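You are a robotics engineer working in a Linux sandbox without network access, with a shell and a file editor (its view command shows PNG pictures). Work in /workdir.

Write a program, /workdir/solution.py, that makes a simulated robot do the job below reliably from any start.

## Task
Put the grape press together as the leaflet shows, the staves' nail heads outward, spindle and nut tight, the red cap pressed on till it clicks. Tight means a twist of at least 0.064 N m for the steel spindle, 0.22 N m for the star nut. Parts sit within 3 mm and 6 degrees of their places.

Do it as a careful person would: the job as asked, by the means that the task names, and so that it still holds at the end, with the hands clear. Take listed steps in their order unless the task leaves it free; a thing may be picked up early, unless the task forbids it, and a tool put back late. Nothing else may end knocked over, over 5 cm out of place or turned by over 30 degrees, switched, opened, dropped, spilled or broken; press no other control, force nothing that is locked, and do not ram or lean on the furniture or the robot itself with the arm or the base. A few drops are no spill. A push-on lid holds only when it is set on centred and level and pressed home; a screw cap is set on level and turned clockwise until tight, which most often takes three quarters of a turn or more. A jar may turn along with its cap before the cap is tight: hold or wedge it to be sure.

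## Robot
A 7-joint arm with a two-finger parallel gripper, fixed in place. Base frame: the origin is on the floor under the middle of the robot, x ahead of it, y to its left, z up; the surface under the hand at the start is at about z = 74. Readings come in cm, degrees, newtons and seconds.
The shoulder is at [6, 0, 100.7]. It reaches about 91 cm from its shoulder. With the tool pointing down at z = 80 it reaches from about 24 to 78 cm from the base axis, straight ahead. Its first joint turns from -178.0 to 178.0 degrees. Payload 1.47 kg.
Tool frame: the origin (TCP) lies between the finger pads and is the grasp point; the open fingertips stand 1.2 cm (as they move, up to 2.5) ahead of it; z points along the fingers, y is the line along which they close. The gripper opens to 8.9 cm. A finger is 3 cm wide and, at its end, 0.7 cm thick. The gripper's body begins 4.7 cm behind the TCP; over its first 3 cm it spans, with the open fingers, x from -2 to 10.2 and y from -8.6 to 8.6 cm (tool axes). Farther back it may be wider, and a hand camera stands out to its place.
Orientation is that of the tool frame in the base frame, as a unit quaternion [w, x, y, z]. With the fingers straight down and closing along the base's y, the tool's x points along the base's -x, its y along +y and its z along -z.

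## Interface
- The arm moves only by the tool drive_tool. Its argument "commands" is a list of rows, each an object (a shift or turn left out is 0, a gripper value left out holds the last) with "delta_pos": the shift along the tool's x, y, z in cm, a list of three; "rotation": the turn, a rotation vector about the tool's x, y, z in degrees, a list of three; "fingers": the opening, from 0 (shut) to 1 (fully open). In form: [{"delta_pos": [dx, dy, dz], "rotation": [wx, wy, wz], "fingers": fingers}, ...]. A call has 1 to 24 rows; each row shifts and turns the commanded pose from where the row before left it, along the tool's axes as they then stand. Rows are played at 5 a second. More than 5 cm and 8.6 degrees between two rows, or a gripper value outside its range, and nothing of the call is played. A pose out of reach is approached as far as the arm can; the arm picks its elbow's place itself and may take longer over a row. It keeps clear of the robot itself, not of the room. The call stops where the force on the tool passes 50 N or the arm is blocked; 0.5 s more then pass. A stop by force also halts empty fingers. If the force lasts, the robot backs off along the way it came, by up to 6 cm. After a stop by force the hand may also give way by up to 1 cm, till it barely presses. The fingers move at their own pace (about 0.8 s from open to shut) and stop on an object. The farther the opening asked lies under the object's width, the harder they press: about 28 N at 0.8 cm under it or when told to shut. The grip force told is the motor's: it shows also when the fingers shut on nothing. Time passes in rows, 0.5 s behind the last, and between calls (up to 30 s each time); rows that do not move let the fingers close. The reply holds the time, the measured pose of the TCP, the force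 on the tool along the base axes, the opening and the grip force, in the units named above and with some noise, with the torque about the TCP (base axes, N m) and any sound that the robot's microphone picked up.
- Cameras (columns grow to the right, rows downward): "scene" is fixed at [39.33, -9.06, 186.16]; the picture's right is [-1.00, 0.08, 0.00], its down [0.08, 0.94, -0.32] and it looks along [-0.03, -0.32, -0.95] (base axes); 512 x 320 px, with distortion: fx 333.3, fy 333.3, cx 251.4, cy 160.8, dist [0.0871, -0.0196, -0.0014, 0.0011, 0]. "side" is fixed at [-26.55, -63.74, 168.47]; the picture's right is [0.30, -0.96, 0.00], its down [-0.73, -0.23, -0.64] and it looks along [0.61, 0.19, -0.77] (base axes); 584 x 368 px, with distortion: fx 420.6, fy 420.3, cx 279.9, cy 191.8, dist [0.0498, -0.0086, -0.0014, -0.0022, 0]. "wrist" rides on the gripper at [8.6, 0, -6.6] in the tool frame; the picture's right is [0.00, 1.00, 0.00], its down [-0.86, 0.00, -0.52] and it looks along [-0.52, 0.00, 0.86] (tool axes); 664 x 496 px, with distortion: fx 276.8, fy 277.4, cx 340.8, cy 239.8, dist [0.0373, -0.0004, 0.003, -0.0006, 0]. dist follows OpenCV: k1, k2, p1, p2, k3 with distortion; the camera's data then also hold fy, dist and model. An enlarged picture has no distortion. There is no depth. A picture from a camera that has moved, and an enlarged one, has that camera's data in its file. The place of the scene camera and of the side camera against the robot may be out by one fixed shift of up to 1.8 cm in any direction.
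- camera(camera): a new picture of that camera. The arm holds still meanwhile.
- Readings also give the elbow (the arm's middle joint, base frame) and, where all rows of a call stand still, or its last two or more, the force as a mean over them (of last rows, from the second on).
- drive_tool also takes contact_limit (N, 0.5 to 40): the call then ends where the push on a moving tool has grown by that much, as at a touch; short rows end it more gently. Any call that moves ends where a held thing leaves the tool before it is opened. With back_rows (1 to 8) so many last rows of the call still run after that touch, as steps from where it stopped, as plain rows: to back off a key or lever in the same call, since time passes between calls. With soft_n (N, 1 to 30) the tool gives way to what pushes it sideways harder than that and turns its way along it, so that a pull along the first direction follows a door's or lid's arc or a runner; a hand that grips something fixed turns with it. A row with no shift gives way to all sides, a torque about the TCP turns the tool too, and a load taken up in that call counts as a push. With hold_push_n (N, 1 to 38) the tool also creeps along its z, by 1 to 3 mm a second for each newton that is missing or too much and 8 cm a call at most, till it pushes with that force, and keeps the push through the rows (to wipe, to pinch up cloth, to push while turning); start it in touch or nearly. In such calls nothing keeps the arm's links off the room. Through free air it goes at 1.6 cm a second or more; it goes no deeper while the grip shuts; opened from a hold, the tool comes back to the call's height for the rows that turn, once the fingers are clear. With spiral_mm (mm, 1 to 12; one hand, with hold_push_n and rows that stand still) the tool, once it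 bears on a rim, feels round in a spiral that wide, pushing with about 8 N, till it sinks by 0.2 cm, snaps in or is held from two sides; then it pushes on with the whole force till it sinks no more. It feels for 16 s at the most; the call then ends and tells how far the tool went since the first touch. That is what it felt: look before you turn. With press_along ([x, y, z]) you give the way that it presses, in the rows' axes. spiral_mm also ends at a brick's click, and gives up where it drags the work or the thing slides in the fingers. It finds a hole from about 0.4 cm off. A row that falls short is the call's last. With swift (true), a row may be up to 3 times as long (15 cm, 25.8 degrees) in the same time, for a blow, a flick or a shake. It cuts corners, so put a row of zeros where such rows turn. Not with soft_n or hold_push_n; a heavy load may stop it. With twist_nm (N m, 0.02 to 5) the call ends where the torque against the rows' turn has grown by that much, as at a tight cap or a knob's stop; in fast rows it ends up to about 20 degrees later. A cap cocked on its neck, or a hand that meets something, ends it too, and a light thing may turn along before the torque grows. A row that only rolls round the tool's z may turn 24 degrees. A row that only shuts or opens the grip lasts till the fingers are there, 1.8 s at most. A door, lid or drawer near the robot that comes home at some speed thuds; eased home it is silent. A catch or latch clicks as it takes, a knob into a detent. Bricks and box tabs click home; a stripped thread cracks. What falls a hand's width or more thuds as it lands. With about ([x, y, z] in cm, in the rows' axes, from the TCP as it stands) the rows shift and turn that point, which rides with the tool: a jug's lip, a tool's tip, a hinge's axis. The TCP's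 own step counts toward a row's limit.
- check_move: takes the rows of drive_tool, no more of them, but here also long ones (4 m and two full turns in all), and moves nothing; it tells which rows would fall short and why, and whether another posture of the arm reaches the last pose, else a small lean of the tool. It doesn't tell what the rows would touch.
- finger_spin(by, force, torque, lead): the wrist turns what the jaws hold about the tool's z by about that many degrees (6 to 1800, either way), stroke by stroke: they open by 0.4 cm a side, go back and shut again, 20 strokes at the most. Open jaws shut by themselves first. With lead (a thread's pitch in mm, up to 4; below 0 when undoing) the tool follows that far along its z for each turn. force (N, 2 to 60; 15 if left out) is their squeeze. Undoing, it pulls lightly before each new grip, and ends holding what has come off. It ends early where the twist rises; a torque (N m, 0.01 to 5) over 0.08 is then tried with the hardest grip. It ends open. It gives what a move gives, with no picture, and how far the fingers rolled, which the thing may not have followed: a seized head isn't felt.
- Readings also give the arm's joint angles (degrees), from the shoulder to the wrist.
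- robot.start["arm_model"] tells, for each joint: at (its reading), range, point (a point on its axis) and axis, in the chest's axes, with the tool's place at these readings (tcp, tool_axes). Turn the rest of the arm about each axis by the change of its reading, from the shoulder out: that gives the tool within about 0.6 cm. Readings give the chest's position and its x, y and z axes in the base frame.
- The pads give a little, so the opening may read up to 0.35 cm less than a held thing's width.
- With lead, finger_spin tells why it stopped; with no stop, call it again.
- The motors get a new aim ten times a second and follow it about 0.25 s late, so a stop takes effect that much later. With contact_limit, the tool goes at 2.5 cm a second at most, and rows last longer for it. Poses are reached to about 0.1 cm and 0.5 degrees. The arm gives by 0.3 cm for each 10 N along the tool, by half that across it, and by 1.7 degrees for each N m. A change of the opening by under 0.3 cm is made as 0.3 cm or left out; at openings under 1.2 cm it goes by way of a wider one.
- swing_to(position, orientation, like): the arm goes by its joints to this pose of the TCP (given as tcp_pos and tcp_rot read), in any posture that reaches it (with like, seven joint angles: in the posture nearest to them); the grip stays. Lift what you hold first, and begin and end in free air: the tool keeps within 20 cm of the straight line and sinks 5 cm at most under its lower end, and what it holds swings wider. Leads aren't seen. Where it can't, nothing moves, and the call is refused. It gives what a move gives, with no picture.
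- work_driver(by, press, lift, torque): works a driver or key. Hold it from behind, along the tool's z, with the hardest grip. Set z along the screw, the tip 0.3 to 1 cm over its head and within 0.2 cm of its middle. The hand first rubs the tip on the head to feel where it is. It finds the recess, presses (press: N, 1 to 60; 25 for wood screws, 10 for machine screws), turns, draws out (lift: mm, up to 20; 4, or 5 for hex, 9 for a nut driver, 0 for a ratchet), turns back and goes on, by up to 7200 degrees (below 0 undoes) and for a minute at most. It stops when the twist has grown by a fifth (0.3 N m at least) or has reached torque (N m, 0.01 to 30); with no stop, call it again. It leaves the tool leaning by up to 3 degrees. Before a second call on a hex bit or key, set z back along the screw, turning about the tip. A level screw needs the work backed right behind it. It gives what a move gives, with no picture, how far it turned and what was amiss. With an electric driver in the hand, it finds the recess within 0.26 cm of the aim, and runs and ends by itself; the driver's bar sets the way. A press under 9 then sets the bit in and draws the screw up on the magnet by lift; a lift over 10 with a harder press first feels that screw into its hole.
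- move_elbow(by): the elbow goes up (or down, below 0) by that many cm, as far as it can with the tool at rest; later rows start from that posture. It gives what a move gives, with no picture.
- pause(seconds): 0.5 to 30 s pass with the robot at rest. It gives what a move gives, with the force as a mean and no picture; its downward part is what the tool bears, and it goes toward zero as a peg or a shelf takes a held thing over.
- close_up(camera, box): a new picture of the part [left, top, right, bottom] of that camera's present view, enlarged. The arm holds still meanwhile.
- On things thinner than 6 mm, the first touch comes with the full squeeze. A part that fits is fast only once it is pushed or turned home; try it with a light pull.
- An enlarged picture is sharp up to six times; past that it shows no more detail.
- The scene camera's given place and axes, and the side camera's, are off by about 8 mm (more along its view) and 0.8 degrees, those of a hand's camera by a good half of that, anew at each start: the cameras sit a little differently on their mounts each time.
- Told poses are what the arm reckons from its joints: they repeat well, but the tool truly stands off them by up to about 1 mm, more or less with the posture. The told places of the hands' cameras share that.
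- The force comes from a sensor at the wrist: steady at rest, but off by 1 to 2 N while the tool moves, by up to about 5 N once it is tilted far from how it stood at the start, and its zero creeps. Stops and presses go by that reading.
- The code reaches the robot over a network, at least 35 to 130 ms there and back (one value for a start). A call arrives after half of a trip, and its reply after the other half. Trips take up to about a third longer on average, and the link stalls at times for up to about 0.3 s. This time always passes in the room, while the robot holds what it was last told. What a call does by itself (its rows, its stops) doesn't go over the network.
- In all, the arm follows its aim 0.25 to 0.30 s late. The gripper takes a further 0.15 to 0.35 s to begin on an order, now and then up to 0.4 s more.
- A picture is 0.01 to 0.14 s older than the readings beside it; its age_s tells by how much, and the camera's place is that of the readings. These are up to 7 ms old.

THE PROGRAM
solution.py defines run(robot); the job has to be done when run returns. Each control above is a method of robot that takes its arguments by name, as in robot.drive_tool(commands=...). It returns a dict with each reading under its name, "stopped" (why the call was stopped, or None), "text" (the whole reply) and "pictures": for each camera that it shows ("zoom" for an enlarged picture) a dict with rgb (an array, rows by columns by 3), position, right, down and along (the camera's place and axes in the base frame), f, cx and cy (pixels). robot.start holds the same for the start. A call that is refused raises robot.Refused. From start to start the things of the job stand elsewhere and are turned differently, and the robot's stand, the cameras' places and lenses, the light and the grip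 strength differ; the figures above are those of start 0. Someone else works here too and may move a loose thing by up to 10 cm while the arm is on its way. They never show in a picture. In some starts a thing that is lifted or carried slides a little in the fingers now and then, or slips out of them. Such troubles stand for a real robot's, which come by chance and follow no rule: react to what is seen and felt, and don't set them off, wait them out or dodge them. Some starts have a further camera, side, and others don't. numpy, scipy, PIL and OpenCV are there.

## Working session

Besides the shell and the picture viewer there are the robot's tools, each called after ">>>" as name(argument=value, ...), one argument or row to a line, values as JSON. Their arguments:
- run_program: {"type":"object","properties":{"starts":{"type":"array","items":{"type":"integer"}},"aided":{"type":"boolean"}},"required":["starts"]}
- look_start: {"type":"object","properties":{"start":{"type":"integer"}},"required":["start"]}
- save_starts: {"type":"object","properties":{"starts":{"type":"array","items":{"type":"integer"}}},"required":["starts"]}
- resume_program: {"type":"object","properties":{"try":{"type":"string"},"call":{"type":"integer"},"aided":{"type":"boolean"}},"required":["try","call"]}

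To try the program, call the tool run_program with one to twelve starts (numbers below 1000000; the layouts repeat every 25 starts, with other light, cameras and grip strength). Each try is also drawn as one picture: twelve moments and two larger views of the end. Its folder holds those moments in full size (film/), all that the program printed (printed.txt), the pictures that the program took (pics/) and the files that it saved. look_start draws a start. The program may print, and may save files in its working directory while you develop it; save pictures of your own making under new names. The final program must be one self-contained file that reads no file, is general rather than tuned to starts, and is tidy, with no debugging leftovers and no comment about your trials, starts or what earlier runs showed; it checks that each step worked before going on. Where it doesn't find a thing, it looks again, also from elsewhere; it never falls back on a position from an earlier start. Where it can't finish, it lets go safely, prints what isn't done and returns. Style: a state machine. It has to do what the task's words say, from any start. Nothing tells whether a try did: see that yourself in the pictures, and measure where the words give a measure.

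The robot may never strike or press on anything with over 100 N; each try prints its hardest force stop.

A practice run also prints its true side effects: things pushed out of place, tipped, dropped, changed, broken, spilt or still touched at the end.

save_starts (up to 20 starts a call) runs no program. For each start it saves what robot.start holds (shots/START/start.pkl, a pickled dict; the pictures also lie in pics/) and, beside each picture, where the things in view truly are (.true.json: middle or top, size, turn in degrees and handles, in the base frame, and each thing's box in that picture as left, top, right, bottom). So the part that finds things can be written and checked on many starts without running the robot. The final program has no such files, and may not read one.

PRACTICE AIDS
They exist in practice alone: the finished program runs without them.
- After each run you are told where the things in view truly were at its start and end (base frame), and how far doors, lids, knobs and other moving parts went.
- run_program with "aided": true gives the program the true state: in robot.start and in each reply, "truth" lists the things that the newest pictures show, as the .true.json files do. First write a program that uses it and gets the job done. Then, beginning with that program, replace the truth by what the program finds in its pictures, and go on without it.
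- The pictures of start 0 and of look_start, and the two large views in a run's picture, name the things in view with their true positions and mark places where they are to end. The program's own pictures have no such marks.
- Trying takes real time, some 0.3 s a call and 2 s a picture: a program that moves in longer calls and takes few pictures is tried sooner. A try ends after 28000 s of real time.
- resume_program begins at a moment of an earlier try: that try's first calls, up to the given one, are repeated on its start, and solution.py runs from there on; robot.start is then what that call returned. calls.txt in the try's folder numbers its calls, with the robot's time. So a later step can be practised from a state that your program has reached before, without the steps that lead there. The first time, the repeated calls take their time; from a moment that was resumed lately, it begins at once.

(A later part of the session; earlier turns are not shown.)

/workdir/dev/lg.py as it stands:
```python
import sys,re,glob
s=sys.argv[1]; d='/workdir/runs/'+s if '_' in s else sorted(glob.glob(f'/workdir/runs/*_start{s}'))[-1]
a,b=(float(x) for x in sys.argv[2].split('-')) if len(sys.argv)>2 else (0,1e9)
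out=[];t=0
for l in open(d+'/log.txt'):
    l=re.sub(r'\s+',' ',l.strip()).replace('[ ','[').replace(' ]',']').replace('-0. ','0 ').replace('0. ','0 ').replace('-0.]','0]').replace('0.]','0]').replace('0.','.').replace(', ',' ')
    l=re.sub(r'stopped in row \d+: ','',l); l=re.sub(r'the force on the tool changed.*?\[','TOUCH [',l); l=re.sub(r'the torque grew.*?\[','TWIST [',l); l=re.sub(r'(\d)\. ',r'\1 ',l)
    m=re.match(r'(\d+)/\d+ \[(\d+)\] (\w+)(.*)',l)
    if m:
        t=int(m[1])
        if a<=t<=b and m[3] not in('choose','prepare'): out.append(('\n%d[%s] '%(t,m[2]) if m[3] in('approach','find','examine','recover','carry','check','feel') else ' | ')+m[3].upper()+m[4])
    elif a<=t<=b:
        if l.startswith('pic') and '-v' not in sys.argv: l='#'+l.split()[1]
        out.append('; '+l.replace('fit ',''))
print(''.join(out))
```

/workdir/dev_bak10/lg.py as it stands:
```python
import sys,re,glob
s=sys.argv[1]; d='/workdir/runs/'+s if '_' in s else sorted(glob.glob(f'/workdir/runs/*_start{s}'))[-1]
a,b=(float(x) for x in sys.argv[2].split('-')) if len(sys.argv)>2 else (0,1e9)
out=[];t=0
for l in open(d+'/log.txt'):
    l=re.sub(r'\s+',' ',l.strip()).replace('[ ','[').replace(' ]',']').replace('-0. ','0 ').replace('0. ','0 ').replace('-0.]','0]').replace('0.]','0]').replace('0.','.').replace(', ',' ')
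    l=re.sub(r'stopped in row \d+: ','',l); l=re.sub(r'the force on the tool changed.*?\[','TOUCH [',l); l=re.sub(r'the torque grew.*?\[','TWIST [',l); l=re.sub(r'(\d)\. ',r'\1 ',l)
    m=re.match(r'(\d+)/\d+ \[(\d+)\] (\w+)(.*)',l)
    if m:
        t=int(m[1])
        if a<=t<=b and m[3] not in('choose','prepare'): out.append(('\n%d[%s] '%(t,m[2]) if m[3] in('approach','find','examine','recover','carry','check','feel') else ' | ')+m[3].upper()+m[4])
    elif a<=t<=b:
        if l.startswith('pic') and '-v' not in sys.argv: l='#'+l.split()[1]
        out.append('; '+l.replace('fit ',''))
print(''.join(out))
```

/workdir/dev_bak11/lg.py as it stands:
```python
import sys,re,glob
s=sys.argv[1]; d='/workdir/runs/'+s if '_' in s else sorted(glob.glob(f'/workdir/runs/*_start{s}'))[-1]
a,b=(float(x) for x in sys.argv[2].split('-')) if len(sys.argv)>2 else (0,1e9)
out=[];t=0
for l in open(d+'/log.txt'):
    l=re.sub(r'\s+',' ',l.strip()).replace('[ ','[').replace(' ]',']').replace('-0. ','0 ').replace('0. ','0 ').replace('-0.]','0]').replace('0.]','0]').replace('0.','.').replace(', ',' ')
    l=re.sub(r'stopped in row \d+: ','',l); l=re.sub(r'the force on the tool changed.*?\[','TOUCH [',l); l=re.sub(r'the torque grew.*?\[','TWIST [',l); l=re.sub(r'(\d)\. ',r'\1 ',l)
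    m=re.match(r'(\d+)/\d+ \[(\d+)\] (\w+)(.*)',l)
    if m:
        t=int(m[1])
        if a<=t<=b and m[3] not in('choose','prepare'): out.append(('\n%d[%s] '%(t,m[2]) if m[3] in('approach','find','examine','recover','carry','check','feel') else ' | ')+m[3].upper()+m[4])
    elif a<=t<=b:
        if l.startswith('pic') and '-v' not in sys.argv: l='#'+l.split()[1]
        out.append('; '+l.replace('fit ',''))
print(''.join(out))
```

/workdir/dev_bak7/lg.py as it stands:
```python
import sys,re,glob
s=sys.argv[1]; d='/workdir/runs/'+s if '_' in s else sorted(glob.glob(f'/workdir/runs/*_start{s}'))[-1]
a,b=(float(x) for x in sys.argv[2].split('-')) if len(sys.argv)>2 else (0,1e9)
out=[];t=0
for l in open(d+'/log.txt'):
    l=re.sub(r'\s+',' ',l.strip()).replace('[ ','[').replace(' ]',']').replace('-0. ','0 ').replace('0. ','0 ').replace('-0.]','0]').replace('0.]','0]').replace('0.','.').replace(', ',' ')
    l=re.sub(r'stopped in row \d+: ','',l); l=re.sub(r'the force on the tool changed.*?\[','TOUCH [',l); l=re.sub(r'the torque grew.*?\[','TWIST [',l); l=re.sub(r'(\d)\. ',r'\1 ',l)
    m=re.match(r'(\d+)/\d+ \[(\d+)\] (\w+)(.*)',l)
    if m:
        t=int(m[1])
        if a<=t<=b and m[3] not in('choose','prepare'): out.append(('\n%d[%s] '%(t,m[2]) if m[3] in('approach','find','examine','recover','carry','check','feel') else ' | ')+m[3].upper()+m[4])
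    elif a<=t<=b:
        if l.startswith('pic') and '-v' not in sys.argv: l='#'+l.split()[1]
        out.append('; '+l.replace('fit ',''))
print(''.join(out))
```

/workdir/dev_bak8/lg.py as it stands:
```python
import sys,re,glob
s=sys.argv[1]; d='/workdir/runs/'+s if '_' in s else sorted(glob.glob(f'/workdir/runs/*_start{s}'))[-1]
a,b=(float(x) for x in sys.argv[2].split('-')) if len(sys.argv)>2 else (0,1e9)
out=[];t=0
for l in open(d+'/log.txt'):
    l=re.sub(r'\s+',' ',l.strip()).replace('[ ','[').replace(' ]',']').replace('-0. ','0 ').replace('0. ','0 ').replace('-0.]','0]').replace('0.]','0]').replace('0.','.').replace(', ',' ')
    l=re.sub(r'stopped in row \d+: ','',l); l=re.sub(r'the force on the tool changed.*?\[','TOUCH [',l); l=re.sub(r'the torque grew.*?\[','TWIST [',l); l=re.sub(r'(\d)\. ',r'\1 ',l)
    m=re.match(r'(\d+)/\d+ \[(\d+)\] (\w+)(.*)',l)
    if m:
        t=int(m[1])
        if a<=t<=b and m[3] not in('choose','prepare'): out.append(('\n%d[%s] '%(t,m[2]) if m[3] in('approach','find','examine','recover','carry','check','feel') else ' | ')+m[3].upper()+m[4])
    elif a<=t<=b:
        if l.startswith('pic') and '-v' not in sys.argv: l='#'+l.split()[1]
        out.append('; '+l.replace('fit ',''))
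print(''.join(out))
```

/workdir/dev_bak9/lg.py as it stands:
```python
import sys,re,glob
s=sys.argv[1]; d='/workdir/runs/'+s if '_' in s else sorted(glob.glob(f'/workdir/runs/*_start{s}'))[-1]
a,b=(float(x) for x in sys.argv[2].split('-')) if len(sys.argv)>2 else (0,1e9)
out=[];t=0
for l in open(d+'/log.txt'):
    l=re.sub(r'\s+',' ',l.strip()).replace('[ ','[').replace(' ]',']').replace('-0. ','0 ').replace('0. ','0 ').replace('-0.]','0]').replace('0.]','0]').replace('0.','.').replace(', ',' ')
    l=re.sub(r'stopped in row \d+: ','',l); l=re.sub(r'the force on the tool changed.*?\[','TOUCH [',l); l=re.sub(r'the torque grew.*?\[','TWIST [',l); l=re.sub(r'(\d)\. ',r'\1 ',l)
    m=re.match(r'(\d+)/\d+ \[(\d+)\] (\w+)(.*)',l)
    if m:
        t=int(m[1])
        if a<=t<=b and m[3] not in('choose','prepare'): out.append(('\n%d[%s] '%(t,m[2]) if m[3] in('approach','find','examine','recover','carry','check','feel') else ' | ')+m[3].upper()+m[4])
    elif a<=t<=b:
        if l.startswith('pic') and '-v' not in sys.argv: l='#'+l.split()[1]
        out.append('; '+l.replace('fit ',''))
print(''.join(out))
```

```bash
cd /workdir/dev && python lg.py 054_start341 0-1200 | cut -c1-500 | tail -80
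```

```text
 | NEXT_STEP
780[13] EXAMINE; #1; #2; #3; out pressing board 1.16 [54.8 -3.1 76.5] [0 0 -1.] .82 [54.7 -3.1 76.5] [0 0 -1.] | NEXT_STEP
793[13] APPROACH pressing board w4.0 o5.6 take [-32 57 83 0 0 -48.] leave [4 61 91 0 0 3.] -> pan; #4; pressing board r.25 s.81 [-.04 -.02 0] [-.1 0 .4] | GRASP
824[13] CARRY w 4.0 F [.8 1.1 -.6]; #5; pressing board r.25 s.77 [-.04 .02 0] [-.2 .8 .1]; pan+ r.25 s.75 [-.02 -.02 0] [0 0 0] | LOWER; stop TOUCH [67.25 4.43 98.61] F [.4 .7 .3] M [-.12 .08 .02] w 4.0
834[13] FEEL [-.23 .03 7.19] F [.4 .7 .3] | WITHDRAW
837[13] CARRY w 4.0 F [.7 .9 -.5]; #6; pressing board r.25 s.78 [0 0 .03] [0 -.3 .1]; pan+ r.25 s.76 [.03 .02 0] [0 0 -.1] | LOWER; stop TOUCH [67.18 4.34 98.57] F [.1 1.1 .4] M [-.19 .02 .02] w 4.0
844[13] FEEL [-.29 -.03 7.12] F [.1 1.1 .4] | WITHDRAW
847[13] CARRY w 4.0 F [.6 1 -.8]; #7; pressing board r.25 s.85 [-.01 .01 0] [-.1 .1 0]; pan+ r.25 s.77 [-.02 -.02 0] [0 0 0] | LOWER [0 -.14]; stop TOUCH [67.1 4.27 98.6] F [1.0 1.4 .8] M [-.24 .15 .02] w 4.0
855[13] FEEL [-.36 -.11 7.15] F [1 1.4 .8] | WITHDRAW
858[13] CARRY w 4.0 F [.8 1 -.7]; #8; pressing board r.25 s.82 [.01 0 -.01] [0 -.1 0]; pan+ r.25 s.77 [0 .01 0] [0 0 0] | LOWER [0 .14]; stop TOUCH [67.12 4.57 98.58] F [.8 .7 .9] M [-.08 .11 .02] w 4.0
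866[13] FEEL [-.34 .19 7.13] F [.8 .7 .9] | WITHDRAW
869[13] CARRY w 4.0 F [.5 1.2 -.1]; #9; pressing board r.25 s.78 [-.02 0 -.02] [0 .6 0]; pan+ r.25 s.77 [-.01 -.02 0] [0 0 .1] | LOWER [.14 0]; stop TOUCH [67.41 4.45 98.64] F [.5 .7 .2] M [-.13 .09 .02] w 4.0
876[13] FEEL [-.12 .06 7.21] F [.5 .7 .2] | WITHDRAW
880[13] CARRY w 4.0 F [.9 .7 -.5]; #10; pressing board r.25 s.76 [0 0 -.03] [0 .5 0]; pan+ r.25 s.75 [.01 .03 0] [0 0 -.1] | LOWER [-.14 0]; stop TOUCH [67.05 4.42 98.59] F [.6 .7 .4] M [-.13 .09 .02] w 4.0
887[13] FEEL [-.56 .04 7.18] F [.6 .7 .4] | WITHDRAW
890[13] CARRY w 4.0 F [.8 .9 -.3]; #11; pressing board r.25 s.77 [0 0 0] [0 -.1 0]; pan+ r.25 s.78 [-.01 -.02 0] [0 0 .1] | LOWER [.1 -.25]; stop TOUCH [67.37 4.14 98.62] F [.2 .9 .7] M [-.14 .08 .04] w 4.0
897[13] FEEL [-.21 -.25 7.21] F [.2 .9 .7] | WITHDRAW
900[13] CARRY w 4.0 F [1 1 -.5]; #12; pressing board r.25 s.78 [0 0 -.01] [0 .2 0]; pan+ r.25 s.76 [.03 0 0] [0 0 0] | LOWER [.1 .25]; stop TOUCH [67.37 4.68 98.66] F [.4 1.1 .6] M [-.17 .08 .03] w 4.0
907[13] FEEL [-.23 .32 7.26] F [.4 1.1 .6] | WITHDRAW; TROUBLE the pressing board does not go in
910[13] RECOVER
912[13] CARRY w 4.0 F [1 1 -1.2]; #13; pressing board r.25 s.77 [.05 0 .04] [0 -1.2 -.2] | LOWER | RELEASE [-.03 -.04 -.01] F [-.2 1.2 3.1]
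922[13] CHECK | REVIEW; #14; #15; #16; pan+ r.25 s.69 [-.03 .02 0] [0 0 0]; hoop r.50 s.42 [.09 -.02 .02] [-.4 .2 -2.1]; colour .08; colour .28; colour .19; #17; #18; pan+ r.25 s.68 [-.01 0 0] [0 0 -.1]; hoop r.50 s.41 [-.02 .01 -.04] [-.5 .2 -1.4]; colour .18; colour .32; TROUBLE the hoop no longer sits in its place
942[12] RECOVER | NEXT_STEP
944[12] EXAMINE; #19; #20; #21; pan+ r.25 s.64 [.01 -.01 -.01] [0 0 0]; spout r.70 s.60 [.05 0 0] [0 0 .3]; colour .00; colour .29; out hoop .87 [66.1 4.4 86.3] [-.24 .29 -.93] .78 [65.9 4.4 84.9] [.07 .03 -1.] | NEXT_STEP | DRAG [66.06 4.45 86.3] z [.28 .25 .93]; DRAG [-4 61 92 0 0 -8.] [-13.86 -8 0] to [52.2 -3.55 86.3]; stop TOUCH [66.52 -4.24 91.28] F [.8 -.4 1.1] M [-.18 .1 .02] w .0 | NEXT_STEP
1014[12] EXAMINE; #22; #23; #24; pan+ r.25 s.70 [.02 -.07 .01] [0 0 0]; thrust plate r.70 s.88 [-.02 .02 0] [0 0 0]; star nut r.70 s.83 [0 .01 0] [0 0 .3]; cap r.70 s.97 [-.05 .03 0] [0 0 0]; out hoop .86 [46.7 -2.4 10.4] [-.02 .27 .96] .80 [46.5 -2.6 101.3] [-.14 .08 .99] | NEXT_STEP
1028[12] APPROACH hoop w1.0 o2.6 take [-13 45 102 13 9 50] leave [12 61 91 0 0 -79.] -> pan; #25; hoop r.25 s.11 [-.02 .04 0] [-.2 -.2 -.1]; colour .00 | NEXT_STEP
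1062[12] FIND; #26; #27; out hoop; #28; #29; #30; #31; #32; hoop r.70 s.29 [-.38 -.17 0] [0 0 -.1]; hoop r.70 s.27 [-.12 .1 0] [0 0 .1]; hoop r.70 s.23 [-.53 .09 0] [0 0 .4]; out hoop .63 [66 7.5 87.7] [.73 .51 .45] .62 [65.8 6.3 89.1] [-.51 -.74 -.44]; #33; #34; hoop r.70 s.28 [-.09 -.01 0] [0 0 -.7]; hoop r.70 s.37 [.09 -.25 0] [0 0 -.6]; out hoop .60 [67.5 -14.8 9.6] [.72 .59 -.36] .52 [67.3 -14.6 9.9] [.49 -.35 .8]; TROUBLE the hoop is not to be seen
1134[12] RECOVER | NEXT_STEP
1148[12] FIND; #35; #36; out hoop; #37; #38; #39; #40; #41; hoop r.70 s.22 [-.13 -.42 0] [0 0 .9]; hoop r.70 s.34 [-.15 -.65 0] [0 0 .4]; hoop r.70 s.28 [-.22 -.72 0] [0 0 -1.8]; out hoop .60 [66.3 7.4 89.6] [.38 -.92 .12] .57 [65.7 7.3 9.8] [.83 .55 .14]; #42; #43; hoop r.70 s.26 [-.05 .23 0] [0 0 .5]; hoop r.70 s.42 [.21 -.46 0] [0 0 .4]; out hoop .51 [7.2 -1.5 75.7] [0 0 1.] .48 [72.5 -1.2 83.3] [.5 .87 -.03]; TROUBLE the hoop is not to be seen
```

```bash
cd /workdir/dev && cat p2_parts.py
```

```text
# ---------------------------------------------------------------- the things of the job

def tip(width):
    """How far the fingertips stand ahead of the TCP at an opening."""
    return np.sqrt(5.5 ** 2 - (width / 2 - 0.9) ** 2) - 2.99


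def hand_boxes(width):
    """The hand and wrist as boxes (x0, x1, y0, y1, z0, z1) in the tool frame."""
    w, t = width / 2, tip(width)
    finger = [(1.5, 0.7, t - 0.8, t), (1.5, 1.45, t - 7, t - 0.75), (1.2, 2.4, -7, t - 4.4),
              (1.0, 3.5, -7.5, t - 5.2), (0.9, min(5.3, 8.7 - w), -10, t - 5.85)]
    return np.array([(-x, x, *sorted((s * w, s * (w + u))), z0, z1) for x, u, z0, z1 in finger for s in (-1, 1)] + [
        (-2.1, 3.3, -5.2, 5.2, -16, -4.6), (-2.8, 3.3, -5.2, 5.2, -16, -7), (-5.5, -2, -1.7, 1.7, -11.7, -7.8),
        (7.3, 10.9, -1.4, 1.4, -9.5, -5.8), (3, 9, -1.8, 1.8, -16, -9.7), (-5, 5, -5, 5, -36, -14)])


def hand_mesh(width):
    """What the wrist camera sees of the hand, a little larger than it is."""
    return Mesh([], [box(*b[:4] + (-0.1, 0.1, -0.03, 0.03), max(b[4], -8), b[5] + 0.1) for b in hand_boxes(width)[:11]])


def pinch(point, closing, width, depths, tilts=range(-180, 180, 10), cost=0.0, asides=(0, -0.9, 0.9)):
    """Grips that close along a level axis of a thing, as (tool pose in its frame, width, cost).

    The point lies on the pads, one of the depths behind the fingertips and one of the asides from
    their middle. At tilt 0 the fingers point down the thing's z; the first depth is the best.
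    """
    grips = []
    for side in (0, 180):
        for tilt in tilts:
            for k, depth in enumerate(depths):
                for aside in asides:
                    G = (flat(*point, closing - 90 + side) @ turn(y=tilt) @ DOWN
                         @ shift(aside, 0, depth - tip(width)))
                    grips.append((G, width, cost + abs(tilt) / 40 + 0.5 * k + abs(aside)))
    return grips


def nip(point, width, cost, tilts=range(20, 61, 10)):
    """Slanting grips along x with a corner of the pads, for a thin thing that lies flat."""
    return pinch(point, 0, width, [0.25], [sign * tilt for tilt in tilts for sign in (-1, 1)], cost, (-1.22, 1.22))


def loosened(grips):
    """The grips turned askew: good enough to move a thing to a better place, though it may turn in the fingers."""
    return [(G @ shift(z=tip(width) - 0.5) @ skew @ shift(z=0.5 - tip(wide)), wide, cost + abs(a) / 20)
            for G, width, cost in grips[::3] for a in (-28, -15, 15, 28)
            for skew, span in ((turn(z=a), 3.0), (turn(x=a), 1.6))
            for wide in [(width + span * np.sin(np.radians(abs(a)))) / np.cos(np.radians(a))] if wide < 8]


class Kind:
    """A sort of thing: its coloured solids, the turns that leave it the same and the grips that hold it.

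    It can lie in so many `ways`, and drops into them if it is set down turned by one of the `slants`.
    `nails` are the places of dark nail heads on the face that looks along -y.
    """

    def __init__(self, name, skins, grips=(), fold=1, flips=None, blank=(), ways=1, slants=(), nails=()):
        self.name, self.grips, self.colour, self.slants, self.nails = name, list(grips), skins[-1][0], slants, nails
        self.skins = [(colour, Mesh(solids, blank if colour == self.colour else ())) for colour, solids in skins]
        self.mesh = Mesh([solid for _, solids in skins for solid in solids], blank)
        self.dots, self.centre = self.mesh.dots(), self.mesh.centre()
        self.bounds = np.c_[self.mesh.V.min(0), self.mesh.V.max(0)].reshape(1, 6)
        self.radius = np.linalg.norm(self.mesh.V - self.centre, axis=1).max()
        self.round = fold == 0
        self.same = [turn(z=a) for a in np.arange(0, 360, 360 / (fold or 18))]
        if flips is not None:
            self.same += [S @ shift(z=flips) @ turn(x=180) for S in self.same]
        self.rests = [self.resting(np.array([0, 0, -1.0]))] if ways == 1 else self.find_rests()[:ways]

    def resting(self, down):
        """The pose on the level z = 0, its middle over the origin, with that direction down."""
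        axis = np.cross(down, (0, 0, -1))
        angle = np.degrees(np.arccos(np.clip(-down[2], -1, 1)))
        T = turn(*(unit(axis) * angle)) if np.linalg.norm(axis) > 1e-6 else turn(x=angle)
        return shift(*-apply(T, self.centre)[:2], -apply(T, self.mesh.V)[:, 2].min()) @ T

    def find_rests(self):
        """The different ways in which it can lie on a level, upright first and then the lowest."""
        planes = ConvexHull(self.mesh.V).equations
        normals, heights = planes[:, :3], -(planes[:, :3] @ self.centre + planes[:, 3])
        feet = self.centre + normals * heights[:, None]
        steady = (feet @ normals.T + planes[:, 3]).max(1) < 1e-5
        downs = []
        for n in normals[steady][np.argsort(normals[steady, 2])]:
            if all(max(n @ S[:3, :3] @ d for S in self.same) < 0.97 for d in downs):
                downs.append(n)
        rests = [self.resting(n) for n in downs]
        return rests[:1] + sorted(rests[1:], key=lambda T: apply(T, self.centre)[2])

    def settled(self, T, level):
        """The resting pose on a level that is most like a pose."""
        rest = max((R @ S for R in self.rests for S in self.same), key=lambda R: R[2, :3] @ T[2, :3])
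        return flat(*apply(T, self.centre)[:2], level, yaw_of(T @ inv(rest))) @ rest

    def slanted(self, T):
        """The poses on the table from which it drops into a resting pose there."""
        poses = [T @ shift(*self.centre) @ S @ shift(*-self.centre) for S in self.slants]
        return [shift(z=TABLE - apply(U, self.mesh.V)[:, 2].min()) @ U for U in poses]

    def offset(self, T, goal):
        """How far a pose is from a goal, in cm and degrees, and the like goal that is nearest."""
        if self.round:
            likes = [goal @ S @ turn(z=yaw_of(inv(goal @ S) @ T)) for S in self.same[::18]]
        else:
            likes = [goal @ S for S in self.same]
        angles = [np.linalg.norm(rotvec(inv(G) @ T)) for G in likes]
        G = likes[int(np.argmin(angles))]
        return np.linalg.norm(apply(T, self.centre) - apply(G, self.centre)), min(angles), G


def around(solid, count, phase=0.0):
    return [moved(solid, turn(z=phase + 360 * k / count)) for k in range(count)]


def tube(outer, inner, z0, z1, n=36, phase=0.0):
    return lathe([(outer, z0), (outer, z1), (inner, z1), (inner, z0)], n, phase, hollow=True)


def stave_solid(foot=0.0):
    sections = [(foot, 1.39, -0.55), (7.2, 1.39, -0.55), (7.22, 1.39, -0.25), (8.5, 1.39, -0.25), (8.8, 1.21, 0.0)]
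    return loft([level(rect(-x, x, y, 0.55), z) for z, x, y in sections])


def pan_kind():
    def ten_sided(profile):
        return lathe([(a / np.cos(np.pi / 10), z) for a, z in profile], 10, hollow=True)

    def wedge(inset, z):
        return level([(5.4, inset - 0.244), (6.565, inset - 0.623), (6.565, 0.623 - inset), (5.4, 0.244 - inset)], z)

    lug, hole = rect(8.5, 11.75, -1.3, 1.3), rect(9.85, 11.15, -0.65, 0.65)
    red = [tube(9.19, 8.665, 6.3, 8.18, 24, 7.5), tube(8.6, 0.53, 6.4, 7.0, 24, 7.5),
           ten_sided([(5.19, 6.9), (5.19, 8.44), (5.04, 8.6), (4.77, 8.6), (4.77, 6.9)]),
           ten_sided([(6.74, 6.9), (6.74, 8.6), (6.52, 8.6), (6.37, 8.44), (6.37, 6.9)]),
           loft([level(lug, 4.1), level(lug, 6.05), level(hole, 6.05), level(hole, 4.1)], capped=False),
           *around(loft([wedge(0, 6.9), wedge(0, 8.44), wedge(0.15, 8.6)]), 10)]
    base = [box(-9.93, 19.74, -9.76, 9.76, 0, 1.0), moved(tube(2.75, 2.41, 0.95, 1.68, 32), shift(15.97)),
            *around(moved(lathe([(0.5, 1.5), (0.5, 2.1)], 12), shift(10.97)), 4, 45)]
    legs = [*around(loft([level(rect(8.8, 10.4, -0.95, 0.95), 1.2), level(rect(6.3, 8.5, -0.95, 0.95), 6.4)]), 4, 45),
            *around(box(8.8, 12.0, -0.95, 0.95, 0.98, 1.5), 4, 45)]
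    grips = [grip for a in (-90, -54, 54, 90)
             for grip in pinch((*circle(5.755, 1, a)[0], 8.1), a, 1.97, [0.4], (0,), abs(a) / 100, (0,))]
    return Kind("pan", [("wood", base), ("red", red)], grips, blank=legs)


def rack_kind(slots):
    """The rack, with staves in the given slots."""
    return Kind("rack", [("wood", [box(-5.5, 5.5, -17, 12, 0, 2.05)] + [moved(stave_solid(1.2), S) for S in slots])])


def board_kind():
    rays = circle(1, 40)[:21]
    rim, notch = (np.maximum(P, (-9, 0.15)) for P in (5.07 * rays, 1.255 * rays / np.abs(rays).max(1, keepdims=True)))
    half = loft([np.array([(*a, 0), (*a, 1.13), (*b, 1.13), (*b, 0)]) for a, b in zip(notch, rim)])
    solids = [half, box(-1.98, 1.98, 1.6, 3.0, 1.11, 7.98)]
    grips = pinch((0, 2.3, 7.2), 0, 3.96, [0.8]) + pinch((0, 2.3, 7.2), 90, 1.4, [0.8], cost=0.6)
    grips += pinch((0, 2.3, 5.5), 0, 3.96, [0.6], cost=2)
    edges = [turn(z=a) @ shift(y=4.45) for a in (0, -35, 35, -65, 65)] + [flat(x, 0.8, 0, 180) for x in (-3.2, 3.2)]
    grips += [(edge @ shift(z=0.565) @ turn(x=-90) @ G, width, cost) for edge in edges
              for G, width, cost in pinch((0, 0, 0), 90, 1.13, [0.6], range(-40, 41, 10), 3.5, (0,))]
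    return Kind("pressing board", [("oak", solids)], grips, ways=3, slants=(turn(x=-20), turn(x=20)))


def spout_kind():
    peg = loft([level(rect(-r, r, -r, r), z) for r, z in ((0.42, -1.75), (0.6, -1.55), (0.6, 0.05))])
    solids = [box(-1, 4.6, -1.25, 1.25, 0, 0.29), peg, *around(box(-2.8, 2.8, 1.01, 1.25, 0.28, 1.46), 2)]
    solids[2:] = [moved(wall, shift(1.8)) for wall in solids[2:]]
    grips = (pinch((3.1, 0, 0.75), 90, 2.5, [0.7, 0.35], cost=0.2) + pinch((1.9, 0, 0.75), 90, 2.5, [0.7, 0.35])
             + pinch((1.8, 0, 0.5), 0, 5.6, [0.6, 0.25, -0.1], cost=1.5)
             + pinch((0.3, 0, 0.75), 90, 2.5, [0.6], cost=1.0)
             + [(shift(2.9, side * 0.9, 0.73) @ turn(x=-side * 90) @ G, width, cost)
                for side in (-1, 1) for G, width, cost in pinch((0, 0, 0), 90, 1.46, [0.5], range(-40, 41, 10), 2.5)])
    return Kind("spout", [("grey", solids)], grips, ways=6, slants=(turn(y=-23),))


SLOTS = [flat(x, y, 0.8) for y in (-10, -5, 0, 5, 10) for x in (-2.5, 2.5)]
PAN = pan_kind()
RACK = rack_kind([])
STAND = Kind("stand", [("wood", [lathe([(3.0, 0), (3.0, 1.63)]), lathe([(1.2, 1.6), (1.2, 4.53)], 24)])], fold=0)
LEAFLET = Kind("leaflet", [("paper", [
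    loft([level(rect(x, x + 8, 15.5 * u - 0.5, 22 - 5 * u), 27.5 * u) for u in np.linspace(0, 1, 5)])
    for x in range(-24, 24, 8)])])
SPINDLE = Kind("spindle", [("grey", [lathe([(0.42, 0), (0.5, 0.1), (0.5, 1.0), (0.6, 1.02), (0.6, 10.05)], 20),
                                     lathe([(0.59, 10.0), (0.59, 15.05), (0.48, 15.2)], 20)])],
               pinch((0, 0, 12.2), 0, 1.2, [1.5], (0,)) + pinch((0, 0, 13.6), 0, 1.2, [1.0], cost=1.0)
               + [grip for z in (9.5, 7.0, 12.0, 4.5, 2.5) for cost in [2.5 + abs(z - 9) / 4]
                  for grip in pinch((0, 0, z), 0, 1.2, [0.4, 0.25], (-100, -90, -80, 80, 90, 100), cost)
                  + nip((0, 0, z), 1.2, cost + 0.5, (*range(20, 71, 10), *range(110, 161, 10)))], fold=0, ways=2)
GRID = Kind("drain grid", [("white", [lathe([(4.7, 0), (4.7, 1.6)], 48), tube(1.1, 0.65, 1.55, 3.4, 24)])],
            pinch((0, 0, 2.8), 0, 2.2, [0.55, 0.3], range(-180, 180, 6)), fold=0, ways=3)
STAVE = Kind("stave", [("oak", [stave_solid()])],
             pinch((0, 0.15, 8.0), 90, 0.8, [0.45]) + pinch((0, 0.05, 7.7), 0, 2.78, [0.7, 0.35], cost=2.0)
             + nip((0, 0, 6.6), 2.78, 2.5) + nip((0, 0.15, 7.7), 2.78, 2.6) + nip((0, -0.05, 7.5), 2.78, 2.6)
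             + [grip for z in (6.0, 4.0, 1.1) for grip in pinch((0, 0, z), 0, 2.78, [0.5], cost=4.2 - z / 4)]
             + [grip for z in (5.8, 4.4, 3.0, 1.5) for cost in [1.5 + abs(z - 4.4) / 3]
                for grip in pinch((0, 0, z), 0, 2.78, [0.33], (-90, 90), cost)
                + nip((0, 0, z), 2.78, cost + 1, (*range(30, 81, 10), 105, 120))]
             + [grip for z in (6.0, 1.0) for grip in pinch((0, 0, z), 90, 1.1, [0.7], cost=4.2 - z / 4)],
             ways=5, nails=[(0, -0.56, 2.85), (0, -0.56, 5.88)])
HOOP = Kind("hoop", [("black", [tube(6.7, 6.4, 0, 1.38, 48), *around(box(6.5, 9.36, -0.49, 0.49, 0.1, 1.28), 2)])],
            pinch((8.4, 0, 0.7), 90, 1.0, [0.45, 0.2], range(-40, 41, 10)), fold=2, flips=1.38)
BOARD = board_kind()
PLATE = Kind("thrust plate",
             [("red", [lathe([(2.79, 0), (2.79, 1.0), (0.78, 1.0), (0.66, 0.88), (0.66, 0)], 40, hollow=True)])],
             pinch((0, 0, 0.6), 0, 5.55, [0.42, 0.15], range(-50, 51, 10)), fold=0, flips=1.0)
NUT = Kind("star nut", [("black", [tube(1.39, 0.64, 0, 2.0, 32), *around(box(1, 2.63, -0.49, 0.49, 0.65, 1.87), 4)])],
           pinch((0, 0, 1.25), 0, 5.4, [0.7, 0.35])
           + pinch((0, 0, 1.0), 0, 5.4, [0.35], (-140, -130, 130, 140)), fold=4, ways=4)
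CAP = Kind("cap", [("red", [lathe([(1.09, 0), (1.09, 1.39), (0.7, 1.8)], 32)])],
           pinch((0, 0, 0.85), 0, 2.18, [0.55, 0.25])
           + pinch((0, 0, 0.35), 0, 2.18, [0.28], cost=1.5, asides=(-0.6, 0.6)),
           fold=0, ways=3, slants=(turn(x=-13), turn(x=13)))
CUP = Kind("cup", [("blue", [lathe([(2.3, 0), (2.69, 2.43), (2.8, 4.42), (2.47, 4.42), (2.0, 0.3)], hollow=True),
                             lathe([(2.1, 0.02), (2.1, 0.3)], 12)])],
           pinch((0, 0, 3.4), 0, 5.55, [0.9, 0.4]), fold=0, ways=3)
SPOUT = spout_kind()
```

```bash
cd /workdir/dev && cat p6_world.py
```

```text
# ---------------------------------------------------------------- what stands where, and room to move

class Thing:
    """One thing on the table. Its pose is None while it is unknown or in the hand, doubtful if it may lie otherwise.

    `hint` is where it was lost, `barren` lists the places where a close look did not show it, `failures` counts
    the steps that went wrong with it, and `makeshifts` lists where it was dragged, or gripped askew, and by what shift.
    """

    def __init__(self, kind):
        self.kind, self.base, self.local, self.doubtful = kind, None, None, kind is SPOUT
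        self.hint, self.barren, self.failures, self.makeshifts = None, [], 0, []

    @property
    def pose(self):
        return self.local if self.base is None else self.base.pose @ self.local

    @property
    def middle(self):
        return apply(self.pose, self.kind.centre)

    def put(self, T, base=None):
        """Sets the pose. With a base, the thing follows when that is found elsewhere."""
        self.base, self.local = base, T if base is None else inv(base.pose) @ T

    def lose(self, place):
        """Notes that the thing is not at a place, but likely near it."""
        self.put(None)
        self.hint, self.barren = place, self.barren + [place]


def summits(P, cell=0.3):
    """The highest of the points over each cell of the table."""
    P = P[np.argsort(-P[:, 2])]
    return P[np.unique(np.round(P[:, :2] / cell) @ (10000, 1), return_index=True)[1]]


def corners(boxes):
    B = boxes.reshape(-1, 3, 2)
    return np.concatenate([B[:, (0, 1, 2), (i, j, k)] for i in (0, 1) for j in (0, 1) for k in (0, 1)])


def bottom(T, boxes):
    """The height of the lowest corner of boxes in the frame T."""
    return apply(T, corners(boxes))[:, 2].min()


def rise(T, boxes, P, margin):
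    """How far boxes in the frame T must go straight up to stand a margin clear above the points."""
    C = apply(T, corners(boxes))
    low, high = C.min(0) - 1.8 * margin, C.max(0) + 1.8 * margin
    P = P[(P > low).all(1) & (P[:, :2] < high[:2]).all(1)]
    Q, down = apply(inv(T), P), np.where(np.abs(T[2, :3]) < 1e-6, 1e-6, -T[2, :3])
    ends = np.sort((boxes.reshape(-1, 3, 2) + (-margin, margin)) / down[:, None], 2)
    Q = (Q / down).astype(np.float32)
    most = 0.0
    for enter, leave in ends.transpose(0, 2, 1):
        last = (leave - Q).min(1)
        most = last[last > (enter - Q).max(1)].max(initial=most)
    return float(most)


def holds_any(T, boxes, P, margin=0.0):
    """Whether any of the points lie in, or within a margin of, boxes in the frame T."""
    C = apply(T, corners(boxes))
    Q = apply(inv(T), P[((P > C.min(0) - 2 * margin) & (P < C.max(0) + 2 * margin)).all(1)])[:, None]
    return ((Q > boxes[:, ::2] - margin) & (Q < boxes[:, 1::2] + margin)).all(2).any()


def arch(z):
    """The lowest concave curve over the values."""
    z, i = np.array(z, float), 0
    while i < len(z) - 1:
        j = i + 1 + int(((z[i + 1:] - z[i]) / np.arange(1, len(z) - i)).argmax())
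        z[i:j + 1], i = np.linspace(z[i], z[j], j - i + 1), j
    return z


class World:
    """The things as last seen, the free room between them, and the tool poses at which a grip has failed (snags)."""

    def __init__(self, chain):
        self.chain, self.outline, self.snags = chain, None, []
        self.pan, self.leaflet, self.rack, self.stand = Thing(PAN), Thing(LEAFLET), Thing(RACK), Thing(STAND)
        self.spindle, self.staves = Thing(SPINDLE), [Thing(STAVE) for _ in SLOTS]
        self.hoop, self.large = Thing(HOOP), [Thing(kind) for kind in (GRID, BOARD, BOARD)]
        self.small = [self.hoop, *(Thing(kind) for kind in (CUP, PLATE, NUT, CAP, SPOUT))]
        self.parts = [self.spindle, *self.large, *self.small, *self.staves]

    def known(self, *skip):
        return [thing for thing in (self.pan, self.leaflet, self.rack, self.stand, *self.parts)
                if thing.local is not None and thing not in skip]

    def riders(self, base):
        return [thing for thing in self.parts if thing.base is base]

    def dots(self, *skip):
        return np.vstack([np.zeros((1, 3))] + [apply(thing.pose, thing.kind.dots) for thing in self.known(*skip)])

    def points(self, *skip):
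        return summits(self.dots(*skip))

    def covers(self, kind, T, *skip):
        """The meshes, with their poses, that may hide some of a thing at a pose."""
        return [(other.kind.mesh, other.pose) for other in self.known(self.leaflet, *skip)
                if np.linalg.norm(other.middle - apply(T, kind.centre)) < other.kind.radius + kind.radius + 8]

    def on_table(self, p):
        """How far inside the table's edge a place is."""
        return cv2.pointPolygonTest(self.outline, (float(p[0]), float(p[1])), True)

    def on_press(self, thing):
        return (thing.local is not None and thing.middle[2] > TABLE + 6
                and np.linalg.norm((thing.middle - self.pan.pose[:3, 3])[:2]) < 9)

    def level(self, p):
        """The height of the flat surface at a place."""
        if self.rack.local is not None:
            x, y, _ = apply(inv(self.rack.pose), p)
            if abs(x) < 5.5 and -17 < y < 12:
                return TABLE + 2.05
        if self.pan.local is not None:
            x, y, _ = apply(inv(self.pan.pose), p)
            if -9.9 < x < 19.7 and abs(y) < 9.8:
                return TABLE + (8.6 if np.hypot(x, y) < 9 else 1.0)
        return TABLE

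    def sunk(self, P):
        """How deep points lie in the table, the rack or the pan's board."""
        depth = TABLE - P[:, 2].min()
        for base, (x0, x1, y0, y1) in ((self.rack, (-5.5, 5.5, -17, 12)), (self.pan, (-9.9, 19.7, -9.8, 9.8))):
            x, y, z = apply(inv(base.pose), P).T
            depth = max(depth, np.min([x - x0, x1 - x, y - y0, y1 - y, 0.9 - z], 0).max())
        return depth

    def lift(self, T, width, P, load=None, floor=TABLE, sag=0.0, margin=1.2):
        """How far the tool must go up for the arm and its load, lower by `sag`, to clear the points and the floor."""
        frames = [(T, hand_boxes(width)), self.chain.forearm(T)]
        if load:
            frames.append((shift(z=-sag) @ T @ load[1], load[0].bounds))
        return max(max(rise(F, boxes, P, margin), floor + margin - bottom(F, boxes)) for F, boxes in frames)

    def route(self, start, goal, width, load=None):
        """Tool poses up from the start, round the shoulder over everything and down to the goal."""
        chain, P = self.chain, self.points()
        a, b = chain.polar(start), chain.polar(goal)
        b[0] = a[0] + wrap(b[0] - a[0])
        pace = np.array([1 / 4.2 * np.radians(max(a[1], b[1])), 1 / 4.2, 1 / 4.2, 1 / 7.8, 1 / 7.8, 1 / 7.8])
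        far, best = np.linalg.norm(start[:2, 3] - goal[:2, 3]) > 12, (-1.3, None)
        straightens = abs(a[5] - b[5]) > 100 and min(chain.bend(start), chain.bend(goal)) < 5
        leeway = max(-chain.spare(start), 0)
        for pull, lean in ((0, 0), (4, 0), (0, 15), (8, 0), (4, 15), (0, 30), (14, 0), (10, 20), (20, 10)):
            t = np.linspace(0, 1, int(2.5 * np.linalg.norm((b - a) * pace) + pull + lean / 2) + 2)
            Q = a + np.outer(t, b - a) + np.outer(np.minimum(1, 4 * np.minimum(t, 1 - t)), (0, -pull, 0, lean, 0, 0))
            if max(a[3], b[3]) > STRAIGHT_WRIST and (max(abs(a[4]), abs(b[4])) > 13 or straightens):
                Q[:, 3:5] = np.transpose([np.interp(t, (0, 0.5, 1), (a[k], via, b[k])) for k, via in ((3, 12), (4, 0))])
                Q[:, 5] = np.interp(t, (0.25, 0.75), (a[5], b[5]))
            floors, sags = TABLE + 7 * far * ((t > 0.2) & (t < 0.8)), 1.6 * far * (t < 0.9)
            Q[:, 2] += [self.lift(chain.from_polar(*q), width, P, load, *room) for q, *room in zip(Q, floors, sags)]
            Q[1:-1, 2] = ndimage.maximum_filter1d(Q[:, 2], 3)[1:-1]
            Q[:, 2] = arch(Q[:, 2])
            steps = np.diff(Q, axis=0) * pace
            rows = np.maximum(np.linalg.norm(steps[:, :3], axis=1), np.linalg.norm(steps[:, [0, 3, 4, 5]], axis=1))
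            way = np.r_[0, np.cumsum(rows)]
            marks = np.linspace(0, way[-1], int(way[-1]) + 2)
            poses = [chain.from_polar(*q) for q in np.stack([np.interp(marks, way, column) for column in Q.T], 1)]
            spare = (chain.spare(np.array(poses[1:-1] + [goal])) + leeway * (np.arange(len(poses) - 1) < 8)).min()
            if spare > best[0] + 0.05:
                best = spare, poses
            if spare > -0.1:
                break
        poses = best[1]
        if poses is None:
            raise Trouble("there is no free way for the arm")
        up, down = poses[0][2, 3] - start[2, 3] > 0.2, poses[-1][2, 3] - goal[2, 3] > 0.2
        return poses[:1] * 2 * int(up) + poses[1:] + [poses[-1], goal] * int(down)

    def vantage(self, point, roll, width, away=11.0):
        """A tool pose with about this roll from which the camera sees a point from near by."""
        P, bearing = self.points(), self.chain.polar(shift(*point) @ DOWN)[0]
        for lean in range(0, 61, 10):
            T = self.chain.from_polar(bearing, 50, 0, lean, 0, roll * (1 - lean / 80))
            T = shift(*(point - apply(T, (1.5, 0, away)))) @ T
            T = shift(z=self.lift(T, width, P)) @ T
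            if self.chain.spare(T) > 1.5:
                return T
        raise Trouble("a place is out of the camera's reach")

    def hover(self, T, width):
        """A tool pose a little back from a grip, leaning outward if need be, from which the camera sees the thing."""
        P, pivot = self.points(), flat(*T[:3, 3], self.chain.polar(T)[0])
        for lean in (0, 8, 16, -8, 24, -16, 32, -24, 40, -32):
            H = shift(z=1.5) @ pivot @ turn(y=-lean) @ inv(pivot) @ T @ shift(z=-5)
            H = shift(z=self.lift(H, width, P)) @ H
            if self.chain.spare(H) > 0.5:
                return H
        raise Trouble("a place is out of the camera's reach")

    def free_spots(self, thing, rest, near, avoid=()):
        """Poses on the bare table, in easy reach, where a thing could be set down in a resting pose."""
        grid = plane_grid(self.chain.shoulder, 160, 2.0, TABLE)
        taken = np.ones(grid.shape[:2], np.uint8)
        cv2.fillConvexPoly(taken, np.int32((self.outline[:, 0] - grid[0, 0, :2]) * 2), 0)
        cells = np.int32(np.round((np.vstack([self.points(thing), *avoid]) - grid[0, 0])[:, :2] * 2).clip(0, 320))
        taken[cells[:, 1], cells[:, 0]] = 1
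        room = ndimage.distance_transform_edt(1 - taken) / 2
        places = grid[::4, ::4].reshape(-1, 3)
        distance = np.linalg.norm(places[:, :2] - self.chain.shoulder[:2], axis=1)
        places = places[(distance > 36) & (distance < 65) & (room[::4, ::4].ravel() > 1)]
        spins, foot = [turn(z=a) for a in range(0, 360, 30)], summits(apply(rest, thing.kind.dots), 0.8)
        feet = np.array([apply(S, foot)[:, :2] for S in spins])
        cells = np.int32(np.round((places[:, None, None, :2] + feet - grid[0, 0, :2]) * 2).clip(0, 320))
        gap = room[cells[..., 1], cells[..., 0]].min(2)
        cost = np.linalg.norm(places - near, axis=1) / 8 - np.minimum(gap.mean(1), 6) + 99 * (gap.max(1) < 1.5)
        chosen = []
        for k in np.argsort(cost)[:np.count_nonzero(cost < 50)]:
            if len(chosen) < 3 and all(np.linalg.norm(places[k] - places[j]) > 7 for j in chosen):
                chosen.append(k)
        return [[shift(*places[k]) @ S @ rest for S, g in zip(spins, gap[k]) if g >= 1.5] for k in chosen]


# ---------------------------------------------------------------- choosing a grip

class Station:
    """Equally good poses of a thing at which the hand is to take it or let it go, with one of the grips.

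    The hand may let go up to `drop` above them, is best rolled by about `roll` and leans by `lean` at most.
    """

    def __init__(self, world, thing, poses, grips, drop=0.0, roll=0.0, lean=70.0):
        self.world, self.kind, self.poses, self.grips, self.drop = world, thing.kind, poses, grips, drop
        self.points, self.ways = world.points(thing), {}
        self.points[self.points[:, 2] < TABLE + 2.1, 2] -= 0.16  # fingers may come as near to a board as to the table
        self.tools = np.array(poses)[None] @ np.array([G for G, _, _ in grips])[:, None]
        _, _, _, outward, sideways, rolls = np.moveaxis(world.chain.polar(self.tools), -1, 0)
        slant = np.abs(self.tools[..., 2, 1])
        last_joint = np.abs(rolls - sideways * (1 + np.minimum(outward, 20) / 40))
        self.bounds = (np.abs(rolls - roll) / 250 + np.maximum(last_joint - 145, 0) / 20 + np.abs(sideways) / 50
                       + np.maximum(-outward / 30, outward / 150) + 2 * slant)
        for snag in world.snags:
            self.bounds += 2 * (np.abs((self.tools - snag) * (3, 3, 3, 1)).max((2, 3)) < 1.2)
        hands = {width: corners(hand_boxes(width)) for width in {width for _, width, _ in grips}}
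        lowest = np.array([(T[:, 2, :3] @ hands[width].T).min(1) + T[:, 2, 3]
                           for T, (_, width, _) in zip(self.tools, grips)])
        span = np.linalg.norm(world.chain.wrist(self.tools), axis=-1)
        askew = np.abs(sideways) > np.maximum(world.chain.bend(self.tools), 13)
        cramped = (outward > STRAIGHT_WRIST) & (askew | (span < 28 + 6 * (outward > 42)))
        leaning = (np.abs(sideways) > 55) | (outward < -50) | (self.tools[..., 2, 2] > -np.cos(np.radians(lean)))
        beyond = (np.maximum(np.abs(rolls), last_joint) > 165) | (world.chain.spare(self.tools) < 0.3)
        self.bounds[(lowest < TABLE + 0.1) | (slant > 0.65) | cramped | leaning | beyond] = np.inf

    def best(self, g):
        """The best way to use grip g here, as (cost, tool pose, the thing's pose, opening), or None."""
        if g not in self.ways:
            self.ways[g] = self.try_grip(g)
        return self.ways[g]

    def try_grip(self, g):
        G, width, _ = self.grips[g]
        world, best, fits = self.world, None, {}
        if holds_any(G, np.vstack([hand_boxes(width + 0.25), hand_boxes(width + 1.2)]), self.kind.dots):
            return None
        for k in np.argsort(self.bounds[g]):
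            cost, T = self.bounds[g, k], self.tools[g, k]
            if cost == np.inf or best and cost > best[0] - 0.15:
                break
            for opening, extra in zip(np.minimum(width + np.array([1.6, 0.8, 2.6]), 8.8), (0.0, 0.2, 0.5)):
                boxes, attitude = np.vstack([hand_boxes(opening), hand_boxes(width)[:4]]), (opening, *T[2, :3].round(2))
                if attitude not in fits:
                    fits[attitude] = rise(T, hand_boxes(opening - 0.5), apply(self.poses[k], self.kind.dots), 0.0) == 0
                if best and cost + extra > best[0] or not fits[attitude] or bottom(T, boxes) < TABLE + 0.1:
                    continue
                above = rise(T, boxes, self.points, 0.25)
                F, forearm = world.chain.forearm(T)
                if above > self.drop + 0.01 or rise(F, forearm, self.points, 0.5) or bottom(F, forearm) < TABLE:
                    continue
                lift = world.lift(T, opening, self.points, None if self.kind is PAN else (self.kind, inv(G)))
                spare = world.chain.spare(shift(z=lift) @ T)
                tight = rise(T, boxes, self.points, 0.8) > above + 0.7
                total = cost + extra + 0.5 * above + 0.6 * tight + 0.25 * max(2.5 - spare, 0)
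                if spare > 0.1 and (best is None or total < best[0]):
                    best = total, T, self.poses[k], opening
        return best


class Plan:
    """A grip with the tool's poses and openings for taking a thing and for letting it go.

    The fingers are told to shut to the opening `asked`; under the opening `least` they hold nothing.
    """

    def __init__(self, kind, grip, loose, take, leave):
        self.cost = grip[2] + take[0] + leave[0]
        self.grip, self.width, _ = grip
        _, self.take, self.source, self.opening = take
        _, self.leave, self.target, self.release = leave
        squeeze, give = (0.5, 0.33) if kind is CUP else (1.0, 0.55)
        self.asked, self.least = (0, 0.35) if loose else (self.width - squeeze, self.width - give)
        self.loose = loose


def choose_grip(source, target):
    """The easiest grip that works at both stations, or None."""
    grips = source.grips
    bounds = np.array([cost for _, _, cost in grips]) + source.bounds.min(1) + target.bounds.min(1)
    found, stations = [], sorted((target, source), key=lambda station: -len(station.ways))
    for g in np.argsort(bounds):
        if bounds[g] == np.inf or len(found) >= 12 or found and bounds[g] > min(plan.cost for plan in found) - 0.2:
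            break
        if all(station.best(g) for station in stations):
            found.append(Plan(source.kind, grips[g], grips is not source.kind.grips, source.best(g), target.best(g)))
    for plan in sorted(found, key=lambda plan: plan.cost):
        if source.world.chain.solve([plan.take, plan.leave])[1].all():
            return plan
    return None


def presses(world, thing):
    """Ways to set the shut fingertips on a thing's top, as grips of no width."""
    tops = summits(apply(thing.pose, thing.kind.dots))
    around_each = KDTree(tops).query_ball_point(tops, 0.7, return_length=True)
    tops = summits(tops[around_each >= 0.7 * np.percentile(around_each, 90)], 1.2)
    bearing, found = world.chain.polar(shift(*thing.middle) @ DOWN)[0], []
    for attitude in product((0, 20, -20, 40, -40, 58), (0, 20, -20, 40, -40, 54, -54), range(-135, 136, 45)):
        T = world.chain.from_polar(bearing, 50, 0, *attitude)
        C = apply(T, corners(hand_boxes(0)[:2]))
        lowest = C[C[:, 2] < C[:, 2].min() + 0.05].mean(0)
        found += [(inv(thing.pose) @ shift(*p - lowest) @ T, 0.0, np.linalg.norm((p - thing.middle)[:2]) / 2)
                  for p in tops]
    return found


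def ways_out(world, thing, obstacles):
    """Untried straight shifts that nothing hinders, first those that bring a thing farthest into the open."""
    own, solid, tops = apply(thing.pose, thing.kind.dots), KDTree(obstacles), summits(obstacles, 0.8)
    needed, outline, ways = np.minimum(tops[:, 2] - TABLE + 2, 11), summits(own, 1.5), []

    def touching(way):
        return np.count_nonzero(solid.query(own + way, distance_upper_bound=0.3)[0] < 0.3)

    most = touching(0) + 3
    tried = [unit(way) for place, way in thing.makeshifts if np.linalg.norm(place - thing.middle) < 1.5]
    for direction in np.c_[circle(1, 24), np.zeros(24)]:
        if any(direction @ old > 0.75 for old in tried):
            continue
        for length in np.arange(0.5, 16.5, 0.5):
            way = length * direction
            if touching(way) > most or world.on_table(thing.middle + way) < min(world.on_table(thing.middle), 6):
                break
            if length % 2 == 0:
                gaps = np.linalg.norm(((outline + way)[:, None] - tops)[..., :2], axis=2)
                crowded = (needed - gaps).max(1).clip(0).mean()
                remote = max(abs(world.chain.distance(shift(*thing.middle + way)) - 52) - 6, 0)
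                ways.append((crowded + remote / 3 + length / 15, way))
    return [way for _, way in sorted(ways, key=lambda f: f[0])]


def choose_drag(world, thing):
    """How the shut fingertips can draw a thing into the open, as (tool pose on it, shift), or None."""
    own, near, hand = apply(thing.pose, thing.kind.dots), world.dots(thing), hand_boxes(0)
    near = near[(np.linalg.norm((near - thing.middle)[:, :2], axis=1) < 45) & (near[:, 2] > own[:, 2].min() + 0.3)]
    tops, station = summits(near), Station(world, thing, [thing.pose], presses(world, thing))

    def free(T):
        return not holds_any(T, hand, near, 0.3) and world.chain.spare(T) > 0.3

    def leaves(T):
        back = shift(z=0.8) @ T @ shift(z=-5)
        return (world.chain.spare(back) > 0 and not rise(back, hand, tops, 0.3)
                and not rise(*world.chain.forearm(T), tops, 4.0))

    costs = station.bounds[:, 0] + [cost for _, _, cost in station.grips]
    tools = station.tools[np.argsort(costs)[:np.count_nonzero(costs < np.inf)], 0]
    tools = list(islice((T for T in tools if leaves(T) and free(T) and rise(T, hand, own, 0.0) < 0.4), 12))
    for way, T in product(ways_out(world, thing, near), tools):
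        along = np.linspace(1, 0, int(np.linalg.norm(way)), False)
        if leaves(shift(*way) @ T) and all(free(shift(*u * way) @ T) for u in along):
            return T, way
    return None
```

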